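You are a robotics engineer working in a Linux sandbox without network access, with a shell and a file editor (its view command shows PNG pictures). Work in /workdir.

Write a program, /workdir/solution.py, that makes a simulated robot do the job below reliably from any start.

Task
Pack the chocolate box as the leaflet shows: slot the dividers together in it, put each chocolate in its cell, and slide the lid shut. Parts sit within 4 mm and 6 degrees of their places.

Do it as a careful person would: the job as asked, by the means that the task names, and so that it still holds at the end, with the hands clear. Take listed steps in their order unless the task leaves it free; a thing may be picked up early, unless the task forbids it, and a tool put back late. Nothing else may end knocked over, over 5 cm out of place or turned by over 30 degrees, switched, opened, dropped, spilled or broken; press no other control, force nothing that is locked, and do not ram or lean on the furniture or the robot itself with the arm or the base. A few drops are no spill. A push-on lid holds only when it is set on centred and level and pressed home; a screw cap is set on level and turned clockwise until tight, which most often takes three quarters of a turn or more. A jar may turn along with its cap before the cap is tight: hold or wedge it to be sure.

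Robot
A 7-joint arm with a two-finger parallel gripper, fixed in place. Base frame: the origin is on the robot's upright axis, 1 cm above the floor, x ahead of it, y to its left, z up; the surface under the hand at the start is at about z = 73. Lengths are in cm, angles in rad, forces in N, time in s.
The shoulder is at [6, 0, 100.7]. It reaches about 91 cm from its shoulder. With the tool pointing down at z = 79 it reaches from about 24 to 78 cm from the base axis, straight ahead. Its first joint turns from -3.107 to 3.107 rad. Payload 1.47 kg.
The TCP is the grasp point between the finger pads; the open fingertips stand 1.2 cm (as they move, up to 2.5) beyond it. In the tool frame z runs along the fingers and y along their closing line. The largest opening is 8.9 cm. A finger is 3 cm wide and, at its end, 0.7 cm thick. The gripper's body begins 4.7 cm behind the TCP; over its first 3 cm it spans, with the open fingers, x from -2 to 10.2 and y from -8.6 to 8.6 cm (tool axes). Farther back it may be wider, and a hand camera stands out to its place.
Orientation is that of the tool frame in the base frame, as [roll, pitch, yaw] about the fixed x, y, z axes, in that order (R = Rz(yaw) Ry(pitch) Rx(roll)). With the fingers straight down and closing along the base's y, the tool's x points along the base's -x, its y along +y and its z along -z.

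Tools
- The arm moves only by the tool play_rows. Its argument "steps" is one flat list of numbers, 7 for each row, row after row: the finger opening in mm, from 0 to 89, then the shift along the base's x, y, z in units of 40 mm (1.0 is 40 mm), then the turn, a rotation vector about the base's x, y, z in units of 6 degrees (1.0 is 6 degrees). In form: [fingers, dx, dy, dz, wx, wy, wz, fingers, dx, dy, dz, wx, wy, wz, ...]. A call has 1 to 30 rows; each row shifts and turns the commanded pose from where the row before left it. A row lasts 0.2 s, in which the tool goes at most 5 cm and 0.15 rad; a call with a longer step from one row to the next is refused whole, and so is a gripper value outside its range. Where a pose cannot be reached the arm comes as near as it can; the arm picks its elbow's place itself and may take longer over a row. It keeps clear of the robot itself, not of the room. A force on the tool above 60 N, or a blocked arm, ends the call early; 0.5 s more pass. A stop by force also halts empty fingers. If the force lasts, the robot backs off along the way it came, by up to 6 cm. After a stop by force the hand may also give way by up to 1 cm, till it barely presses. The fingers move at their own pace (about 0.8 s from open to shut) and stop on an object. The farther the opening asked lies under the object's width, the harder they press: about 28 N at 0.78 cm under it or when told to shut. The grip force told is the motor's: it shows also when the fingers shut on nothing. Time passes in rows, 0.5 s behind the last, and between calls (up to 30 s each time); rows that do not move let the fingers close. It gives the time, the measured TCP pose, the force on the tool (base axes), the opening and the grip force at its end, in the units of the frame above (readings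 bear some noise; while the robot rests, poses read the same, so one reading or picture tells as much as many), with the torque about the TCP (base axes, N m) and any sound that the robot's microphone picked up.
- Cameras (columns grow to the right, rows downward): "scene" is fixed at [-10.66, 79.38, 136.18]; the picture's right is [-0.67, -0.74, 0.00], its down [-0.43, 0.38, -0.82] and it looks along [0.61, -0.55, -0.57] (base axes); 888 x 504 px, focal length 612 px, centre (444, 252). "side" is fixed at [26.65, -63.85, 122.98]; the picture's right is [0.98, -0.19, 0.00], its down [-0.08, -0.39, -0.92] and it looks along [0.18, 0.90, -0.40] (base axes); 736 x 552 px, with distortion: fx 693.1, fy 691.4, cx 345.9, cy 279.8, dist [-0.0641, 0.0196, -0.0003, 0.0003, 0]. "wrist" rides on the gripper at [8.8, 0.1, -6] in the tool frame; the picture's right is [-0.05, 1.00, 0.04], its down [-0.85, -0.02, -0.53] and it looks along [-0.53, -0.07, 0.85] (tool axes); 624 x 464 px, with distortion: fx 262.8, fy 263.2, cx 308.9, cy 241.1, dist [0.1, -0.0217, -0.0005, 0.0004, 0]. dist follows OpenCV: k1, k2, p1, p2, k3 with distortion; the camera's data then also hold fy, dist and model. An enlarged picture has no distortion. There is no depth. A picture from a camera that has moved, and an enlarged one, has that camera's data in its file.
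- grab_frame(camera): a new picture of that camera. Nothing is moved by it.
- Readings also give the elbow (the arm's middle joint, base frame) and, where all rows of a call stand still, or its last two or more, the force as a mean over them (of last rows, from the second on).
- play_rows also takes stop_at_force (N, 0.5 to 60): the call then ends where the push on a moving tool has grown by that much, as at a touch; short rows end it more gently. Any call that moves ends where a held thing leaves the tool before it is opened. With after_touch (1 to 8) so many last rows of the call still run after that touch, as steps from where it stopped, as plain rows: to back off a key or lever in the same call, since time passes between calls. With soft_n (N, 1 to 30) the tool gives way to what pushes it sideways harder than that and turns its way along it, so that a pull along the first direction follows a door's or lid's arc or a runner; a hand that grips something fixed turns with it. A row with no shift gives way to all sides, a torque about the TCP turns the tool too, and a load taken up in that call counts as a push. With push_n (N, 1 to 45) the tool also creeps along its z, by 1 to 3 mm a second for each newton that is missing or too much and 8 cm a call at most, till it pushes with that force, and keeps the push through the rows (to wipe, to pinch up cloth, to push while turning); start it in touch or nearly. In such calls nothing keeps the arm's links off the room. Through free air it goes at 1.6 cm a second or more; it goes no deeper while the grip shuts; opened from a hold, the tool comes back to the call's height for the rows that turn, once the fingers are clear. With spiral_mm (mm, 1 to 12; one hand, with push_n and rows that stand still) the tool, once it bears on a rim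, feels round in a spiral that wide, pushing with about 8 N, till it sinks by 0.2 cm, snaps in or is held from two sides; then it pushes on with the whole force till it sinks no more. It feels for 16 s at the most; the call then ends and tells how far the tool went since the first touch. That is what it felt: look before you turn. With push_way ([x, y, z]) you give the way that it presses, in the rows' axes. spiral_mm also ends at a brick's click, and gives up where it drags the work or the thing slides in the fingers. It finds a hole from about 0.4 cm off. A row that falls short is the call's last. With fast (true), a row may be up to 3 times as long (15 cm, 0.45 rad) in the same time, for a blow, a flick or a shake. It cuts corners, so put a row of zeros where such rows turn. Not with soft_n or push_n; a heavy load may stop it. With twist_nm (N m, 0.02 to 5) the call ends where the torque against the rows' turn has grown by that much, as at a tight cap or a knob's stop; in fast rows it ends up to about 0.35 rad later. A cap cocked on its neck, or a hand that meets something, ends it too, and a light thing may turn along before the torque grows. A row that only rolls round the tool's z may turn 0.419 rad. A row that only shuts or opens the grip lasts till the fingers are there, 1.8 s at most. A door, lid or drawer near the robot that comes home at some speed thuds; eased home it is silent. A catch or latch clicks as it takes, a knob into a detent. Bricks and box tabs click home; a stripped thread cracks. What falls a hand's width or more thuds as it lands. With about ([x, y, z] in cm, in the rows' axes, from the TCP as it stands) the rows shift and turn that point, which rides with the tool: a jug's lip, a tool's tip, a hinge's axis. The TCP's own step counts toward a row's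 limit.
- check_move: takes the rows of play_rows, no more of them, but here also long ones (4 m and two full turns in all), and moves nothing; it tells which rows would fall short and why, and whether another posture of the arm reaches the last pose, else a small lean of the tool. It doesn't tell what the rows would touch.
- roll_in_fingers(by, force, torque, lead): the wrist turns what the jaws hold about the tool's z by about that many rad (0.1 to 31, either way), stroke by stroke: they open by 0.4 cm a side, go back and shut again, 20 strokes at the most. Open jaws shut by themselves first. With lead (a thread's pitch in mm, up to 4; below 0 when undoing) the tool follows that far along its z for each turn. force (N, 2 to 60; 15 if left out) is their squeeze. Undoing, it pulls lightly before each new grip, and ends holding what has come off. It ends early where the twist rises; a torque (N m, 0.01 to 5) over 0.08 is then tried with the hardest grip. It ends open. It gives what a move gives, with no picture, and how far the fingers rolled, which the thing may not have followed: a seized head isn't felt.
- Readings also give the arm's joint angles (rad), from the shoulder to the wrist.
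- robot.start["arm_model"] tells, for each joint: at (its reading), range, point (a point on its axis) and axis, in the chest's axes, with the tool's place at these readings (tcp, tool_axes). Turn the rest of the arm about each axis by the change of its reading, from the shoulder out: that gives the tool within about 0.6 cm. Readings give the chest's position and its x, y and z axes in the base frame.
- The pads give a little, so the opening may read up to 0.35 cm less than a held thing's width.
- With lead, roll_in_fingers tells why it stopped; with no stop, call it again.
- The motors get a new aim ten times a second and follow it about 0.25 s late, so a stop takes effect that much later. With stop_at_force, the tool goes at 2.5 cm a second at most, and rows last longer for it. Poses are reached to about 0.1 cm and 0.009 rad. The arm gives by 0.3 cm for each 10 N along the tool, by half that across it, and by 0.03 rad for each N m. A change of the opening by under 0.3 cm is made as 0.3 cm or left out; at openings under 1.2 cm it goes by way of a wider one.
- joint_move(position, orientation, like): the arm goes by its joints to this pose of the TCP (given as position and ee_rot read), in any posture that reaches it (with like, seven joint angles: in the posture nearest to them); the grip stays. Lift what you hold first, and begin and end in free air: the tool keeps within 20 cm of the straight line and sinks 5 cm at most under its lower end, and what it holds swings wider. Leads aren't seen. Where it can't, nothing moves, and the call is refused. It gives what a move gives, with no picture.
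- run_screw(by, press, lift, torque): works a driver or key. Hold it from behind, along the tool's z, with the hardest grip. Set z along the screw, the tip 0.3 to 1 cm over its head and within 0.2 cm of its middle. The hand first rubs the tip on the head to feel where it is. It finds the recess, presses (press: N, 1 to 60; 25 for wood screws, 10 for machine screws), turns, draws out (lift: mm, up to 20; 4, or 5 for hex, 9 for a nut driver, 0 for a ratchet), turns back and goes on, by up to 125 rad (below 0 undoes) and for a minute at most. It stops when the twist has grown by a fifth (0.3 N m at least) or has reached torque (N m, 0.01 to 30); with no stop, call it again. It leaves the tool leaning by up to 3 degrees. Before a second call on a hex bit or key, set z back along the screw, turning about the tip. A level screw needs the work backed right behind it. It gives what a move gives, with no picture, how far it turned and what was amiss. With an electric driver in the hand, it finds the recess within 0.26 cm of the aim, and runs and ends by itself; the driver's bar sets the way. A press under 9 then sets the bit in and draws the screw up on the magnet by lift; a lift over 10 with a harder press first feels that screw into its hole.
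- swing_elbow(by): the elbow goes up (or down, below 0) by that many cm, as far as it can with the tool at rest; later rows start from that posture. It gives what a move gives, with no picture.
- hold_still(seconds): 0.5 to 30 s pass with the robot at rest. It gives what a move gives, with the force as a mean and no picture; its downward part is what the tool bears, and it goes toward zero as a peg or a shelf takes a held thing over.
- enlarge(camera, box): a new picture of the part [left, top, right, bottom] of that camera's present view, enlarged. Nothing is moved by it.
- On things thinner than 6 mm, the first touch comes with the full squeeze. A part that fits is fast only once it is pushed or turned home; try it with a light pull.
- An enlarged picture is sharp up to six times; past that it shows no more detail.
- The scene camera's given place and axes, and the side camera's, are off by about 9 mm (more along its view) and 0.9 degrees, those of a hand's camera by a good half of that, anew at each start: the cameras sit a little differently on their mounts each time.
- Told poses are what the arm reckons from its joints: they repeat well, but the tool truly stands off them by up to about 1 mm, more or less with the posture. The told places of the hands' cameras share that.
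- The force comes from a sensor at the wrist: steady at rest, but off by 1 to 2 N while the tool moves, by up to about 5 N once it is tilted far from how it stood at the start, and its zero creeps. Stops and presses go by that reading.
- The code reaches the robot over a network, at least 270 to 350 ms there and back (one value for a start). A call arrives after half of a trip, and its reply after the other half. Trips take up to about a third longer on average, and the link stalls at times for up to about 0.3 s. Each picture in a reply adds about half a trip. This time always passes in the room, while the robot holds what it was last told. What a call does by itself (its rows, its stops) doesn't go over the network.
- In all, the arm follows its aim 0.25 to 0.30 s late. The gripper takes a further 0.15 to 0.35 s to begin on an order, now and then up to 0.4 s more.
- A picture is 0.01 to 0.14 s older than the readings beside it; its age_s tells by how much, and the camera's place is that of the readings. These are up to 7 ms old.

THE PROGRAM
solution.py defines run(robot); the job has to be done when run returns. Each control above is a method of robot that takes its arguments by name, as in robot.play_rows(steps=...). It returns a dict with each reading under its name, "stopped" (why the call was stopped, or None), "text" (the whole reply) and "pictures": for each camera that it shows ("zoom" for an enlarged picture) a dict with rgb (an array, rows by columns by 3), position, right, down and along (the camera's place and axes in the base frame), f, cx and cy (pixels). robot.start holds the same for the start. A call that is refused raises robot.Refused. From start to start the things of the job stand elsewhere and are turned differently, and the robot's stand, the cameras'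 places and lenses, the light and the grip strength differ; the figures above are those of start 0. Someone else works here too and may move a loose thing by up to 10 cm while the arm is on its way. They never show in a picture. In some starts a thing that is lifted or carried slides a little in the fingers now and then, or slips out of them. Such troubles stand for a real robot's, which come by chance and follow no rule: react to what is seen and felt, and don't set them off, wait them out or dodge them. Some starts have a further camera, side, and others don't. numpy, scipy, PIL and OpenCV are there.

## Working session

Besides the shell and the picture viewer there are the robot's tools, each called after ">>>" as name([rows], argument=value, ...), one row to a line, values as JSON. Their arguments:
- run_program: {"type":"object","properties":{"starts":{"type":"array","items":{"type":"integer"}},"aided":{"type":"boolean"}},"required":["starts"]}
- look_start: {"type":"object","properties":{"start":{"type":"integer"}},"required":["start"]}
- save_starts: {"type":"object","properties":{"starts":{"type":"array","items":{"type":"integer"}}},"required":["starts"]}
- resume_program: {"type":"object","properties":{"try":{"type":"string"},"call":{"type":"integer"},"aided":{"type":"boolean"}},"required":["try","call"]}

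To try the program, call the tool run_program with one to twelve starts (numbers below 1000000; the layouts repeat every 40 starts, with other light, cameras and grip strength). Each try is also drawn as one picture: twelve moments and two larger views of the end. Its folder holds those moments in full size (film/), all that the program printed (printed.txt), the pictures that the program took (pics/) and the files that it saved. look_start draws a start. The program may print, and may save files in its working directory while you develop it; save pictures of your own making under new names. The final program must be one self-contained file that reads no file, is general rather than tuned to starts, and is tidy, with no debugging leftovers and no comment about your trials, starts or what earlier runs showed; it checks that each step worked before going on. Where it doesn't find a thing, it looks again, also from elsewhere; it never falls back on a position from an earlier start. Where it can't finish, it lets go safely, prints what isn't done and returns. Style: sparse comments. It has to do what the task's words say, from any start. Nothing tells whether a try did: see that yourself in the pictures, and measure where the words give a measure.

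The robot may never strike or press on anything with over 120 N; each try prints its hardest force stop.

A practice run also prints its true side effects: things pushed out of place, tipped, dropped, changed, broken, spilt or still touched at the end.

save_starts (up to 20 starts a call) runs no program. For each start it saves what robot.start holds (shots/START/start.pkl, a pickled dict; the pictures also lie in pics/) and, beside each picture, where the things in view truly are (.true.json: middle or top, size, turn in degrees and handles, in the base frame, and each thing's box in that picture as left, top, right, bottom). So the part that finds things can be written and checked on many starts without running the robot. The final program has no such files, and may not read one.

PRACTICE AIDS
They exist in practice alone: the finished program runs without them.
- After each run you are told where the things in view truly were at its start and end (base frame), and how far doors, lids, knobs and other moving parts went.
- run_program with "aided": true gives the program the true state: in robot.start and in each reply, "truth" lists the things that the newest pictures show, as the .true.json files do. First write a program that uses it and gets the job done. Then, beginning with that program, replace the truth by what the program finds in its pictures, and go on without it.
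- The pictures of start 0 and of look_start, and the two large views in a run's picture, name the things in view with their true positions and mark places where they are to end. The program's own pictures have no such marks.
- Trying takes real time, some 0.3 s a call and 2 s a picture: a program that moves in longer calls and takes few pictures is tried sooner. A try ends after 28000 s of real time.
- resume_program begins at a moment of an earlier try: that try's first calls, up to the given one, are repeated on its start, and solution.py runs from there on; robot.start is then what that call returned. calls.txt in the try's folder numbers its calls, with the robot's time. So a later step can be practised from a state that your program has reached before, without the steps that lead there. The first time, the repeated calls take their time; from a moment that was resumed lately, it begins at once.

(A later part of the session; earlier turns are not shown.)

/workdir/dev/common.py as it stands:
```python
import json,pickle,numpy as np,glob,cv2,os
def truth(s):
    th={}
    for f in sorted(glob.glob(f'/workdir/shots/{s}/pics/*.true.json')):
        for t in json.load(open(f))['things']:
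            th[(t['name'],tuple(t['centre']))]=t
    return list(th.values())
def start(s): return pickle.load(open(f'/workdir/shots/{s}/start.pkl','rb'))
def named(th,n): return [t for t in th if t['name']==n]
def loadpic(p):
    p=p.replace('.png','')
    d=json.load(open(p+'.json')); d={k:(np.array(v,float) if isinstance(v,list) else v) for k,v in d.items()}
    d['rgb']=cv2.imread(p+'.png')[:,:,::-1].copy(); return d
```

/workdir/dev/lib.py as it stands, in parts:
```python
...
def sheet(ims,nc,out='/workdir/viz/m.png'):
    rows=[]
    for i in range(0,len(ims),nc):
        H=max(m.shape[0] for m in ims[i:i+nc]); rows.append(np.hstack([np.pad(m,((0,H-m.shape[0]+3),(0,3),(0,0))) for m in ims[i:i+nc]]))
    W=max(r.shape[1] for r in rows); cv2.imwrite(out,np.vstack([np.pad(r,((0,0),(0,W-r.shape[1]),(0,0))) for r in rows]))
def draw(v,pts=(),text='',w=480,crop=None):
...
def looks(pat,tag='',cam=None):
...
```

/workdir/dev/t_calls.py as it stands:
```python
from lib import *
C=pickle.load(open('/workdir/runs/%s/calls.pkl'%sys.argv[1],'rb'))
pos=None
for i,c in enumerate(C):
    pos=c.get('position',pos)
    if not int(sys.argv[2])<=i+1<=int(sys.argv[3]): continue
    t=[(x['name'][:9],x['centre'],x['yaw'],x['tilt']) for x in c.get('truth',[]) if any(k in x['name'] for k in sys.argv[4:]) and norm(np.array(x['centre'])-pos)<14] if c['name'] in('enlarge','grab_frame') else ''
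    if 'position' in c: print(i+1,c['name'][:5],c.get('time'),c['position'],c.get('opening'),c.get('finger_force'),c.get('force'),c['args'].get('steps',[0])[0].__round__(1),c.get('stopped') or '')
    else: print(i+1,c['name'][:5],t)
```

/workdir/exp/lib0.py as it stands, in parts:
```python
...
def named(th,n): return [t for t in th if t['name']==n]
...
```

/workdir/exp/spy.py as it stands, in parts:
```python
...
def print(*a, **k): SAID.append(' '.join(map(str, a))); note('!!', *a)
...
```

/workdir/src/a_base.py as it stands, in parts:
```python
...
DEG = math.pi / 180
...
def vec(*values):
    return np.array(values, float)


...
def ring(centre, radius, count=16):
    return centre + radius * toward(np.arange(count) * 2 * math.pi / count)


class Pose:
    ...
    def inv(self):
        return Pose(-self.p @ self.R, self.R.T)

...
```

>>> run_program(starts=[52,22,3,9,10], aided=true)

```text
start 52: the program ran to its end; ended at 874 s after 410 calls; force stops 0; side effects: none; picture: runs/040_start52/film.png
truly, at the start (base frame, cm): chocolate box middle [25.8, 52.6, 76.0], turned -154.0 degrees; long divider middle [3.8, 73.1, 75.7], turned 84.0 degrees; short divider middle [8.9, 70.7, 75.7], turned -90.0 degrees; short divider middle [10.9, 70.5, 75.7], turned -86.0 degrees; short divider middle [16.3, 70.7, 75.7], turned -90.0 degrees; dark chocolate truffle middle [38.8, 32.3, 75.6], turned 152.0 degrees; gold foil praline middle [33.7, 41.0, 75.7], turned -23.0 degrees; white chocolate praline middle [34.6, 35.3, 75.3], turned 32.0 degrees; red foil praline middle [40.8, 39.0, 75.4], turned -176.0 degrees; white chocolate praline middle [39.6, 26.7, 75.3], turned 139.0 degrees; red foil praline middle [44.8, 26.7, 75.4],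 turned -55.0 degrees; dark chocolate truffle middle [38.4, 43.7, 75.6], turned -70.0 degrees; gold foil praline middle [43.2, 31.6, 75.7], turned 31.0 degrees; sliding lid middle [56.3, 41.8, 75.8], turned -54.0 degrees; chocolate platter middle [40.0, 33.9, 74.0], turned -60.0 degrees; lid rest middle [58.1, 38.0, 74.3], turned -81.0 degrees
truly, at the end (base frame, cm): chocolate box middle [34.6, 57.6, 76.0], turned -151.0 degrees; long divider middle [34.6, 57.5, 75.6], turned 29.0 degrees; short divider middle [34.6, 57.5, 75.6], turned -61.0 degrees; short divider middle [39.4, 58.1, 75.2], turned 29.0 degrees; short divider middle [30.7, 55.4, 75.6], turned -61.0 degrees; dark chocolate truffle middle [38.8, 32.3, 75.6], turned 152.0 degrees; gold foil praline middle [33.7, 41.0, 75.7], turned -23.0 degrees; white chocolate praline middle [34.6, 35.3, 75.3], turned 32.0 degrees; red foil praline middle [40.8, 39.0, 75.4], turned -176.0 degrees; white chocolate praline middle [39.6, 26.7, 75.3], turned 139.0 degrees; red foil praline middle [44.8, 26.7, 75.4], turned -55.0 degrees; dark chocolate truffle middle [38.4, 43.7, 75.6], turned -70.0 degrees; gold foil praline middle [43.2, 31.6, 75.7], turned 31.0 degrees; sliding lid middle [56.3, 41.8, 75.8], turned -54.0 degrees; chocolate box leaflet middle [48.2, 77.0, 87.9], turned -24.0 degrees; chocolate platter middle [40.0, 33.9, 74.0], turned -60.0 degrees
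7 troubles; FAILED Short divider 3 it did not work after several attempts

start 22: the program ran to its end; ended at 633 s after 279 calls; force stops 0; side effects: none; picture: runs/040_start22/film.png
truly, at the start (base frame, cm): chocolate box middle [43.9, 43.6, 76.4], turned -51.0 degrees; long divider middle [16.0, 46.2, 76.0], turned 73.0 degrees; short divider middle [17.1, 43.9, 76.0], turned -112.0 degrees; short divider middle [18.5, 41.4, 76.0], turned -103.0 degrees; short divider middle [24.1, 41.1, 76.0], turned -112.0 degrees; dark chocolate truffle middle [33.0, 19.0, 76.0], turned 20.0 degrees; gold foil praline middle [41.6, 12.8, 76.1], turned -79.0 degrees; white chocolate praline middle [36.7, 15.8, 75.8], turned -150.0 degrees; red foil praline middle [47.2, 6.7, 75.9], turned 103.0 degrees; white chocolate praline middle [49.1, 17.0, 75.8], turned -28.0 degrees; red foil praline middle [52.4, 11.8, 75.9], turned 98.0 degrees; dark chocolate truffle middle [43.7, 19.1, 76.0], turned 52.0 degrees; gold foil praline middle [36.7, 23.6, 76.1], turned -79.0 degrees; sliding lid middle [60.9, 29.3, 76.0], turned -150.0 degrees; chocolate platter middle [43.4, 16.7, 74.4], turned -39.0 degrees
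truly, at the end (base frame, cm): chocolate box middle [42.5, 51.0, 76.4], turned -51.0 degrees; long divider middle [42.5, 51.0, 75.9], turned -51.0 degrees; short divider middle [19.7, 43.9, 75.4], turned -112.0 degrees; short divider middle [42.5, 51.0, 75.9], turned -142.0 degrees; short divider middle [45.3, 47.4, 75.9], turned -141.0 degrees; dark chocolate truffle middle [33.0, 19.0, 76.0], turned 20.0 degrees; gold foil praline middle [41.6, 12.8, 76.1], turned -79.0 degrees; white chocolate praline middle [36.7, 15.8, 75.8], turned -150.0 degrees; red foil praline middle [47.2, 6.7, 75.9], turned 103.0 degrees; white chocolate praline middle [49.1, 17.0, 75.8], turned -28.0 degrees; red foil praline middle [52.4, 11.8, 75.9], turned 98.0 degrees; dark chocolate truffle middle [43.7, 19.1, 76.0], turned 52.0 degrees; gold foil praline middle [36.7, 23.6, 76.1], turned -79.0 degrees; sliding lid middle [60.9, 29.3, 76.0], turned -150.0 degrees; divider block middle [19.2, 43.5, 74.8], turned -22.0 degrees; chocolate box leaflet middle [54.2, 66.8, 88.2], turned -52.0 degrees
7 troubles; FAILED Short divider 3 it did not work after several attempts

start 3: the program ran to its end; ended at 460 s after 229 calls; force stops 0; side effects: none; picture: runs/040_start3/film.png
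truly, at the start (base frame, cm): chocolate box middle [36.4, 55.0, 75.2], turned -125.0 degrees; long divider middle [15.1, 70.7, 74.4], turned 34.0 degrees; short divider middle [21.4, 68.9, 74.9], turned -143.0 degrees; short divider middle [24.3, 65.2, 74.9], turned -144.0 degrees; short divider middle [24.6, 62.6, 74.9], turned -142.0 degrees; dark chocolate truffle middle [43.0, 29.0, 74.9], turned 148.0 degrees; gold foil praline middle [35.2, 34.5, 75.0], turned 59.0 degrees; white chocolate praline middle [39.7, 32.1, 74.6], turned 180.0 degrees; red foil praline middle [48.1, 23.2, 74.7], turned -14.0 degrees; white chocolate praline middle [49.0, 32.2, 74.6], turned -116.0 degrees; red foil praline middle [52.2, 28.8, 74.7], turned 100.0 degrees; dark chocolate truffle middle [45.3, 35.6, 74.9], turned -49.0 degrees; gold foil praline middle [38.7, 38.1, 75.0], turned -15.0 degrees; sliding lid middle [64.6, 35.3, 75.0], turned -37.0 degrees; chocolate platter middle [44.4, 30.8, 73.3], turned -45.0 degrees
truly, at the end (base frame, cm): chocolate box middle [36.6, 54.5, 75.2], turned -125.0 degrees; long divider middle [36.6, 54.5, 74.8], turned 55.0 degrees; short divider middle [34.1, 51.0, 74.8], turned 145.0 degrees; short divider middle [39.0, 58.1, 74.8], turned -35.0 degrees; short divider middle [36.6, 54.5, 74.8], turned 145.0 degrees; dark chocolate truffle middle [43.0, 29.0, 74.9], turned 148.0 degrees; gold foil praline middle [35.2, 34.5, 75.0], turned 59.0 degrees; white chocolate praline middle [39.7, 32.1, 74.6], turned 180.0 degrees; red foil praline middle [48.1, 23.2, 74.7], turned -14.0 degrees; white chocolate praline middle [49.0, 32.2, 74.6], turned -116.0 degrees; red foil praline middle [52.2, 28.8, 74.7], turned 100.0 degrees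; dark chocolate truffle middle [45.3, 35.6, 74.9], turned -49.0 degrees; gold foil praline middle [38.7, 38.1, 75.0], turned -15.0 degrees; sliding lid middle [64.6, 35.3, 75.0], turned -37.0 degrees; divider block middle [24.0, 67.2, 73.7], turned -52.0 degrees; chocolate platter middle [44.4, 30.8, 73.3], turned -45.0 degrees
2 troubles; ALL IN

start 9: the program ran to its end; ended at 522 s after 239 calls; force stops 0; side effects: none; picture: runs/040_start9/film.png
truly, at the start (base frame, cm): chocolate box middle [47.4, 37.6, 76.7], turned 104.0 degrees; long divider middle [32.9, 59.5, 76.3], turned 13.0 degrees; short divider middle [31.8, 54.9, 76.3], turned -170.0 degrees; short divider middle [32.6, 53.1, 76.3], turned -170.0 degrees; short divider middle [33.2, 49.4, 76.3], turned 10.0 degrees; dark chocolate truffle middle [48.8, 18.4, 76.3], turned 91.0 degrees; gold foil praline middle [54.1, 5.6, 76.4], turned -83.0 degrees; white chocolate praline middle [51.8, 10.8, 76.0], turned -139.0 degrees; red foil praline middle [58.2, 4.9, 76.1], turned -157.0 degrees; white chocolate praline middle [58.4, 16.4, 76.0], turned 48.0 degrees; red foil praline middle [62.4, 3.3, 76.1], turned 91.0 degrees; dark chocolate truffle middle [54.5, 19.3, 76.3], turned -85.0 degrees; gold foil praline middle [61.5, 10.7, 76.4], turned 112.0 degrees; sliding lid middle [66.7, 32.8, 76.6], turned -85.0 degrees; divider block middle [32.2, 55.0, 75.1], turned -80.0 degrees
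truly, at the end (base frame, cm): chocolate box middle [47.6, 37.0, 76.7], turned 104.0 degrees; long divider middle [47.6, 37.0, 76.2], turned 104.0 degrees; short divider middle [47.6, 37.0, 76.2], turned -166.0 degrees; short divider middle [48.7, 32.6, 76.2], turned 14.0 degrees; short divider middle [46.6, 41.4, 76.2], turned 14.0 degrees; dark chocolate truffle middle [48.8, 18.4, 76.3], turned 91.0 degrees; gold foil praline middle [54.1, 5.6, 76.4], turned -83.0 degrees; white chocolate praline middle [51.8, 10.8, 76.0], turned -139.0 degrees; red foil praline middle [58.2, 4.9, 76.1], turned -157.0 degrees; white chocolate praline middle [58.4, 16.4, 76.0], turned 48.0 degrees; red foil praline middle [62.4, 3.3, 76.1], turned 91.0 degrees; dark chocolate truffle middle [54.5, 19.3, 76.3], turned -85.0 degrees; gold foil praline middle [61.5, 10.7, 76.4], turned 112.0 degrees; sliding lid middle [66.7, 32.8, 76.6], turned -85.0 degrees; divider block middle [34.6, 55.1, 75.1], turned -83.0 degrees; lid rest middle [68.9, 32.1, 75.0], turned -55.0 degrees
3 troubles; ALL IN

start 10: the program ran to its end; ended at 1791 s after 744 calls; force stops 0; side effects: none; picture: runs/040_start10/film.png
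truly, at the start (base frame, cm): chocolate box middle [43.0, 45.2, 75.5], turned -83.0 degrees; long divider middle [16.7, 62.7, 74.6], turned 65.0 degrees; short divider middle [23.7, 60.6, 75.2], turned -86.0 degrees; short divider middle [27.5, 60.9, 75.2], turned -86.0 degrees; short divider middle [29.7, 61.7, 75.2], turned -87.0 degrees; dark chocolate truffle middle [47.6, 17.1, 75.1], turned 53.0 degrees; gold foil praline middle [57.1, 11.9, 75.3], turned -87.0 degrees; white chocolate praline middle [52.2, 13.6, 74.9], turned -174.0 degrees; red foil praline middle [62.0, 7.4, 75.0], turned 82.0 degrees; white chocolate praline middle [53.8, 19.0, 74.9], turned -136.0 degrees; red foil praline middle [64.8, 12.5, 75.0], turned -79.0 degrees; dark chocolate truffle middle [48.9, 22.4, 75.1], turned -119.0 degrees; gold foil praline middle [59.5, 16.6, 75.3], turned -23.0 degrees; sliding lid middle [69.5, 35.8, 75.4], turned -53.0 degrees; chocolate platter middle [55.4, 16.7, 73.5], turned -32.0 degrees; lid rest middle [69.8, 31.9, 73.8], turned -65.0 degrees
truly, at the end (base frame, cm): chocolate box middle [42.5, 45.7, 75.5], turned -80.0 degrees; long divider middle [42.5, 45.7, 75.1], turned 100.0 degrees; short divider middle [43.3, 41.2, 75.1], turned -170.0 degrees; short divider middle [42.5, 45.7, 75.1], turned -170.0 degrees; short divider middle [38.0, 49.3, 77.8], turned -70.0 degrees; dark chocolate truffle middle [47.6, 17.1, 75.1], turned 53.0 degrees; gold foil praline middle [57.1, 11.9, 75.3], turned -87.0 degrees; white chocolate praline middle [52.2, 13.6, 74.9], turned -174.0 degrees; red foil praline middle [62.0, 7.4, 75.0], turned 82.0 degrees; white chocolate praline middle [53.8, 19.0, 74.9], turned -136.0 degrees; red foil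 praline middle [64.8, 12.5, 75.0], turned -79.0 degrees; dark chocolate truffle middle [48.9, 22.4, 75.1], turned -119.0 degrees; gold foil praline middle [59.5, 16.6, 75.3], turned -23.0 degrees; sliding lid middle [69.5, 35.8, 75.4], turned -53.0 degrees; divider block middle [25.6, 60.8, 74.0], turned 5.0 degrees; chocolate box leaflet middle [56.1, 68.0, 85.8], turned -52.0 degrees
7 troubles; FAILED Short divider 3 it did not work after several attempts
```

```bash
cd /workdir; for d in runs/040*; do echo $d; awk '/on purpose|slipped/{f=1} f' $d/notes.txt | grep -E '!!|examined|pushed|dragged|took 2|scoop|laid |rest ' | grep -v 'moved clear' | cut -c1-120 | sed 's/Short divider/S/'; done
```

```text
runs/040_start10
#141 !! S 3: laid in a bay on purpose.
#156 examined [[8.90 [27.11 61.35 75.03] -0.006 -0.001]]
#159 took 2.73 2.75 17.70 [0.008 -0.04 0.04]
#159 rest [-3.92 -4.95 4.91] [-0.31 0.000 1.42] 0.35
#164 laid [0.012 0.08 0.09] [-0.20 0.50 0.50] 2.76
#170 scoop 0.75 [-0.90 -1.20 6.20] [0.08 0.07 0.45] 50.99
#172 scooped 0.29
#259 !! S 3: the divider does not go between the ribs.
#367 !! S 3: no such divider is to be seen.
#461 !! S 3: no such divider is to be seen.
#555 !! S 3: no such divider is to be seen.
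#649 !! S 3: no such divider is to be seen.
#742 !! S 3: no such divider is to be seen.
#744 !! FAILED S 3 it did not work after several attempts
runs/040_start22
#151 !! S 3: laid in a bay on purpose.
#168 examined [[8.90 [19.16 43.15 75.57] 0.43 -0.002]]
#173 pushed [4.39 11.17 0.000] [4.34 11.33 -0.03] None
#190 examined [[8.90 [19.21 43.17 75.61] 0.43 -0.001]]
#193 pushed [4.39 11.17 0.000] [4.28 11.24 0.006] None
#210 examined [[8.90 [19.18 43.15 76.27] -0.21 -0.001]]
#213 took 2.11 2.76 0.60 [0.03 -0.008 0.70]
#213 !! S 3: the fingers did not get hold of the part.
#230 examined [[8.90 [19.19 43.31 75.86] 0.24 -0.002]]
#234 pushed [4.42 11.16 0.000] [4.26 11.09 -0.09] None
#252 examined [[8.90 [19.31 43.31 75.61] 0.43 -0.001]]
#255 pushed [4.42 11.15 0.000] [4.35 11.02 -0.11] None
#272 examined [[8.90 [19.67 43.97 75.65] 0.43 0.008]]
#276 pushed [4.35 11.19 -0.000] [4.31 11.26 0.06] None
#279 !! FAILED S 3 it did not work after several attempts
runs/040_start3
#140 !! S 3: laid in a bay on purpose.
#155 examined [[8.90 [23.61 66.59 74.44] 0.43 -0.000]]
#158 pushed [9.67 7.11 0.000] [9.62 7.14 -0.04] None
#173 examined [[8.90 [29.65 72.50 73.67] -0.03 0.06]]
#176 took 2.62 2.63 21.40 [-0.011 0.04 0.81]
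#176 rest [0.000 4.75 4.70] [1.96 0.000 2.07] -1.88
#181 laid [0.03 -0.04 0.06] [0.40 0.30 0.70] 2.62
#187 scoop 0.58 [1.10 -0.80 5.00] [-0.004 0.14 0.39] 49.90
#189 scooped 0.29
#229 !! ALL IN
runs/040_start52
#140 !! S 3: laid in a bay on purpose.
#155 examined [[8.90 [8.55 70.36 75.78] 0.20 0.006]]
#158 took 2.72 2.70 20.90 [-0.006 -0.05 0.09]
#158 rest [-3.86 4.88 4.83] [-3.05 0.000 1.21] -11.31
#163 laid [0.04 0.05 0.19] [-0.40 -0.40 0.50] 2.68
#170 scoop 0.64 [-1.60 -0.80 4.50] [0.02 0.16 0.30] 50.21
#172 scooped 0.28
#277 !! S 3: the divider does not go between the ribs.
#298 examined [[8.90 [30.19 52.32 76.09] -0.04 0.29]]
#301 pushed [4.30 2.55 -0.000] [4.27 2.59 0.07] None
#320 examined [[8.90 [34.44 54.95 76.06] -0.02 0.28]]
#323 pushed [4.30 2.55 -0.000] [4.23 2.58 0.20] None
#360 examined [[8.90 [36.06 56.00 75.50] -0.04 0.14]]
#364 pushed [4.37 2.43 -0.000] [4.40 2.36 1.36] None
#385 examined [[8.90 [36.14 56.09 75.80] -0.11 0.07]]
#388 pushed [4.38 2.41 -0.000] [4.45 2.47 1.23] None
#404 examined [[8.90 [38.85 57.75 75.48] -0.05 0.14]]
#407 pushed [4.37 2.42 -0.000] [4.34 2.34 1.35] None
#410 !! FAILED S 3 it did not work after several attempts
runs/040_start9
#145 !! S 3: laid in a bay on purpose.
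#160 examined [[8.90 [32.13 55.62 76.27] -0.002 0.001]]
#165 took 2.08 2.76 0.30 [0.03 0.03 0.71]
#165 !! S 3: the fingers did not get hold of the part.
#181 examined [[8.90 [32.27 54.65 76.23] 0.011 0.002]]
#184 pushed [11.81 2.11 0.000] [11.78 2.17 0.09] None
#199 examined [[8.90 [42.10 55.47 75.59] -0.004 -0.10]]
#203 took 2.77 2.76 21.40 [-0.06 -0.015 -0.04]
#203 rest [-9.37 0.000 4.93] [-0.50 0.000 1.32] -0.21
#209 laid [0.03 0.02 0.40] [0.30 -0.20 -0.10] 2.77
#215 scoop 0.26 [0.70 0.90 9.70] [0.31 0.13 0.58] 50.00
#217 scooped 0.26
#239 !! ALL IN
```

```bash
cd /workdir; for s in 10 52; do awk '/scooped/{f=1} /between the ribs/{f=0} f' runs/040_start$s/notes.txt | grep -E 'in hand|blocked' | cut -c1-100 | head -8; done; cd dev; python t_calls.py 040_start22 168 174 short | cut -c1-140; cat > t_x.py <<'E'
from lib import *
ims=[]
for run in ('040_start10','040_start52'):
    ls=[l for l in looks(run) if 173<=l.call<=181]
    for l in ls[:3]:
        t=min(named(l.truth,'short divider'),key=lambda t:-t['centre'][2]); print(run,l.call,l.cam,'in tool',l.tool.inv()(vec(*t['centre'])),t['tilt'],'in box',l.box.inv()(vec(*t['centre'])),'tool tilt %.0f'%(l.tool.tilt/DEG))
        ims.append(draw(l.view,[],l.call,380,ring(vec(*t['centre']),7)))
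sheet(ims,3)
l=[l for l in looks('040_start22') if l.call==168][0]; print(l.table,l.scale,[(t['name'],t['centre'],t['tilt'],t['size']) for t in l.truth if 'block' in t['name']])
E
python t_x.py
```

```text
#177 in hand 0.000 [0.34 0.04 0.39] [0.000 0.001 0.003]
#190 blocked [0.03 0.017 2.83] [-0.10 0.40 0.20]
#194 in hand 0.000 [0.18 0.05 -0.10] [0.000 -0.000 0.000]
#202 blocked [0.06 0.06 2.90] [-0.10 0.20 0.40]
#206 in hand 0.000 [0.008 -0.009 -0.07] [-0.000 -0.30 0.001]
#216 blocked [-0.013 0.04 2.95] [-0.10 -0.20 0.50]
#220 in hand 0.000 [-0.12 0.018 -0.12] [-0.000 -0.30 0.002]
#232 blocked [0.04 -0.004 2.84] [-0.40 0.30 -0.20]
#177 in hand 0.000 [-0.17 -0.002 0.84] [0.001 -0.08 -0.008]
#190 blocked [-0.006 0.04 1.76] [-0.30 0.20 0.40]
#194 in hand 0.000 [-0.18 -0.011 0.79] [0.000 -0.08 -0.007]
#208 blocked [0.017 0.12 1.78] [0.10 0.60 0.30]
#212 in hand 0.000 [-0.18 -0.03 0.80] [0.000 -0.08 -0.008]
#224 blocked [0.02 0.017 1.76] [-0.30 -0.10 0.20]
#228 in hand 0.000 [-0.16 0.006 0.79] [0.000 -0.08 -0.006]
#240 blocked [0.05 0.06 1.79] [-0.80 0.90 0.40]
168 enlar []
169 play_ 328.0 [15.6, 37.42, 82.76] 0.0 21.4 [0.1, -0.2, 0.2] 0.0 
170 play_ 329.4 [15.56, 37.28, 82.85] 0.0 21.2 [0.1, -0.3, 0.2] 0.0 
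171 play_ 330.9 [15.48, 37.41, 82.78] 0.0 21.4 [0.0, -0.2, 0.2] 0.0 
172 play_ 333.8 [15.55, 37.39, 78.04] 0.0 21.1 [0.2, -0.1, 0.1] 0.0 
173 play_ 339.5 [19.89, 48.71, 78.08] 0.0 21.2 [0.0, -0.3, 0.0] 0.0 
174 play_ 341.3 [19.89, 48.69, 84.56] 0.0 21.6 [-0.1, -0.3, 0.1] 0.0 
040_start10 175 wrist in tool [-1.833 -0.042  2.89 ] 0 in box [-4.437 -0.315  6.793] tool tilt 10
040_start10 176 scene in tool [-1.833 -0.042  2.89 ] 0 in box [-4.423  0.01   6.715] tool tilt 10
040_start10 177 side in tool [-1.833 -0.042  2.89 ] 0 in box [-4.423  0.01   6.715] tool tilt 10
040_start52 175 wrist in tool [-2.021  0.004  2.3  ] 4 in box [-4.464 -0.11   7.182] tool tilt 5
040_start52 176 scene in tool [-2.021  0.004  2.3  ] 4 in box [-4.524 -0.316  7.152] tool tilt 5
040_start52 177 side in tool [-2.021  0.004  2.3  ] 4 in box [-4.524 -0.316  7.152] tool tilt 5
74.03069718702253 0.9872828988940585 [('divider block', [18.9, 43.3, 74.8], 0, [15.7, 7.0, 1.5])]
```

View /workdir/viz/m.png

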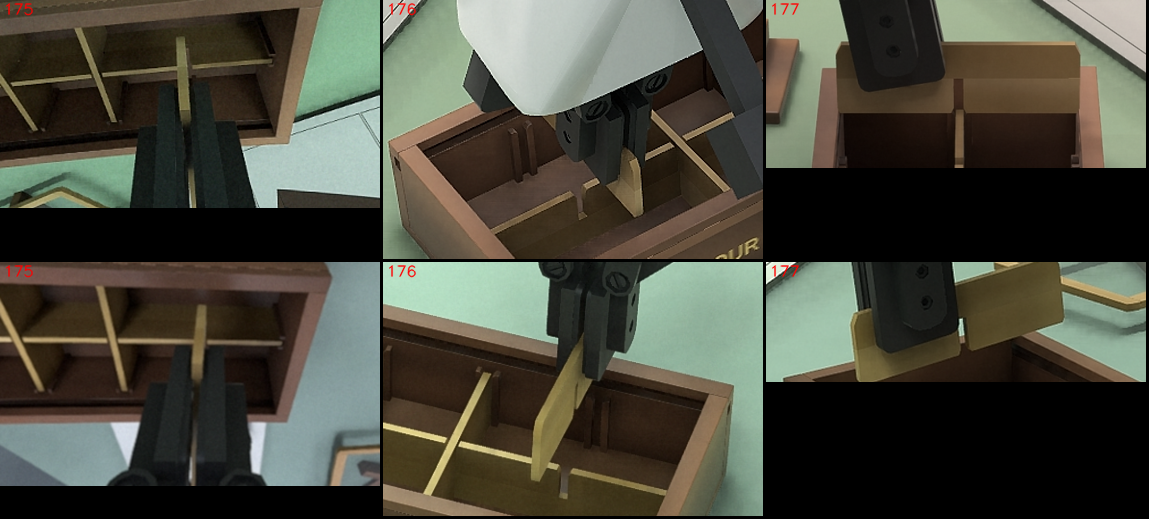

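```bash
cd /workdir && ls && wc -l src/*.py && cat build.sh && cat src/a_debug.py && cat exp/spy.py && cat exp/bay.py
```

```text
__pycache__
build.sh
dev
exp
pics
runs
shots
solution.py
src
start0
viz
   147 src/a_base.py
    18 src/a_debug.py
   215 src/b_arm.py
   218 src/c_view.py
    70 src/c_w.py
    26 src/d_kit.py
    61 src/e_leaflet.py
    75 src/f_box.py
   120 src/g_dividers.py
    52 src/g_fallen.py
    80 src/h_sweets.py
   228 src/j_job.py
   848 src/k_steps.py
  2158 total
cd /workdir; cat src/[a-y]_*.py "$@" > solution.py; python -m py_compile solution.py && wc -l solution.py
DEBUG = 0
NOTES = []
VERBOSE = 0


def note(*items, level=1):
    def text(v):
        if isinstance(v, (np.ndarray, list, tuple)):
            return '[' + ' '.join(text(u) for u in v) + ']'
        return ('%.3f' % v if abs(v) < 0.02 else '%.2f' % v) if isinstance(v, (float, np.floating)) else str(v)
    line = ' '.join(text(v) for v in items)
    NOTES.append('#%d ' % len(CALLS) + line)
    if level <= VERBOSE:
        print(NOTES[-1])


CALLS = []
STRENGTH = []


import pickle, traceback, sys
real_run = run
LOOKS, BENCH = [], []
class Spy:
    def __init__(s, robot): s.r = robot; s.start = robot.start; s.Refused = robot.Refused
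    def __getattr__(s, name):
        def call(**k):
            r = getattr(s.r, name)(**k)
            CALLS.append(dict({a: b for a, b in r.items() if a != 'pictures'}, name=name, args=k))
            return r
        return call
def _init(self, robot, old=Bench.__init__):
    old(self, robot); BENCH.append(self)
Bench.__init__ = _init
def _look(self, points=None, name='wrist', old=Eyes.look):
    v = old(self, points, name); b = BENCH[0]; f = sys._getframe(1); tags = []; step = ''
    while f:
        tags.append(f.f_code.co_qualname)
        if isinstance(f.f_locals.get('self'), Step): step = f.f_locals['self'].name
        f = f.f_back
    pr = lambda p: p and (p.p, p.R)
    LOOKS.append(dict(call=len(CALLS), cam=name, tags=tags[:7], step=step, pose=pr(v.pose), hidden=cv2.imencode('.png', v.hidden)[1], box=pr(b.box), scale=b.scale,
                      tool=pr(b.arm.pose), table=b.arm.table, kinds=b.kinds, fix={k: pr(p) for k, p in self.correction.items()}, leaflet=b.arm.leaflet and (pr(b.arm.leaflet[0]), b.arm.leaflet[1])))
    return v
Eyes.look = _look
import builtins
SAID = []
def print(*a, **k): SAID.append(' '.join(map(str, a))); note('!!', *a)
def run(robot):
    try: real_run(Spy(robot))
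    except Exception: print(traceback.format_exc()[-900:])
    builtins.print(len(SAID) - 1, 'troubles;', SAID[-1])
    open('notes.txt', 'w').write('\n'.join(NOTES) + '\n'); pickle.dump(CALLS, open('calls.pkl', 'wb')); pickle.dump(LOOKS, open('looks.pkl', 'wb'))


def run(robot):
    bench = Bench(robot)
    bench.survey(); bench.read_leaflet(); bench.measure_box()
    stock, arm = DividerStock(bench), bench.arm
    Divider(bench, stock, LONG, 0.0).run()
    insert = Divider.insert
    def once(self, grip):
        if self.attempt == 0 and len(stock.standing) == 1:
            src = bench.source[0]; part = src @ grip.inv()
            side = part.y * np.sign(part.y @ (MID - part.p))
            goal = Pose(src.p + 1.3 * side + 0.3 * Z, turn(np.cross(Z, side) * 0.5) @ src.R)
            goal = goal.moved(part.p - 2.4 * Z + 1.3 * side - (goal @ grip.inv())(-2.7 * Z))
            arm.play(arm.steps(arm.pose, goal.moved(3 * Z), 1.5)); arm.feel(goal.moved(-0.3 * Z), 3)
            bench.let_go(2.5); arm.play(arm.steps(arm.pose, arm.pose.moved(-3 * arm.pose.z), 1))
            raise Trouble('laid in a bay on purpose')
        insert(self, grip)
    Divider.insert = once
    MID = np.mean([p.p for _, p in stock.standing], 0)
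    try:
        for x in SLOTS:
            step = Divider(bench, stock, SHORT, x); step.tries = 7; step.run()
        print('ALL IN')
    except Trouble as t: print('FAILED', step.name, t)
    bench.put_back()
```

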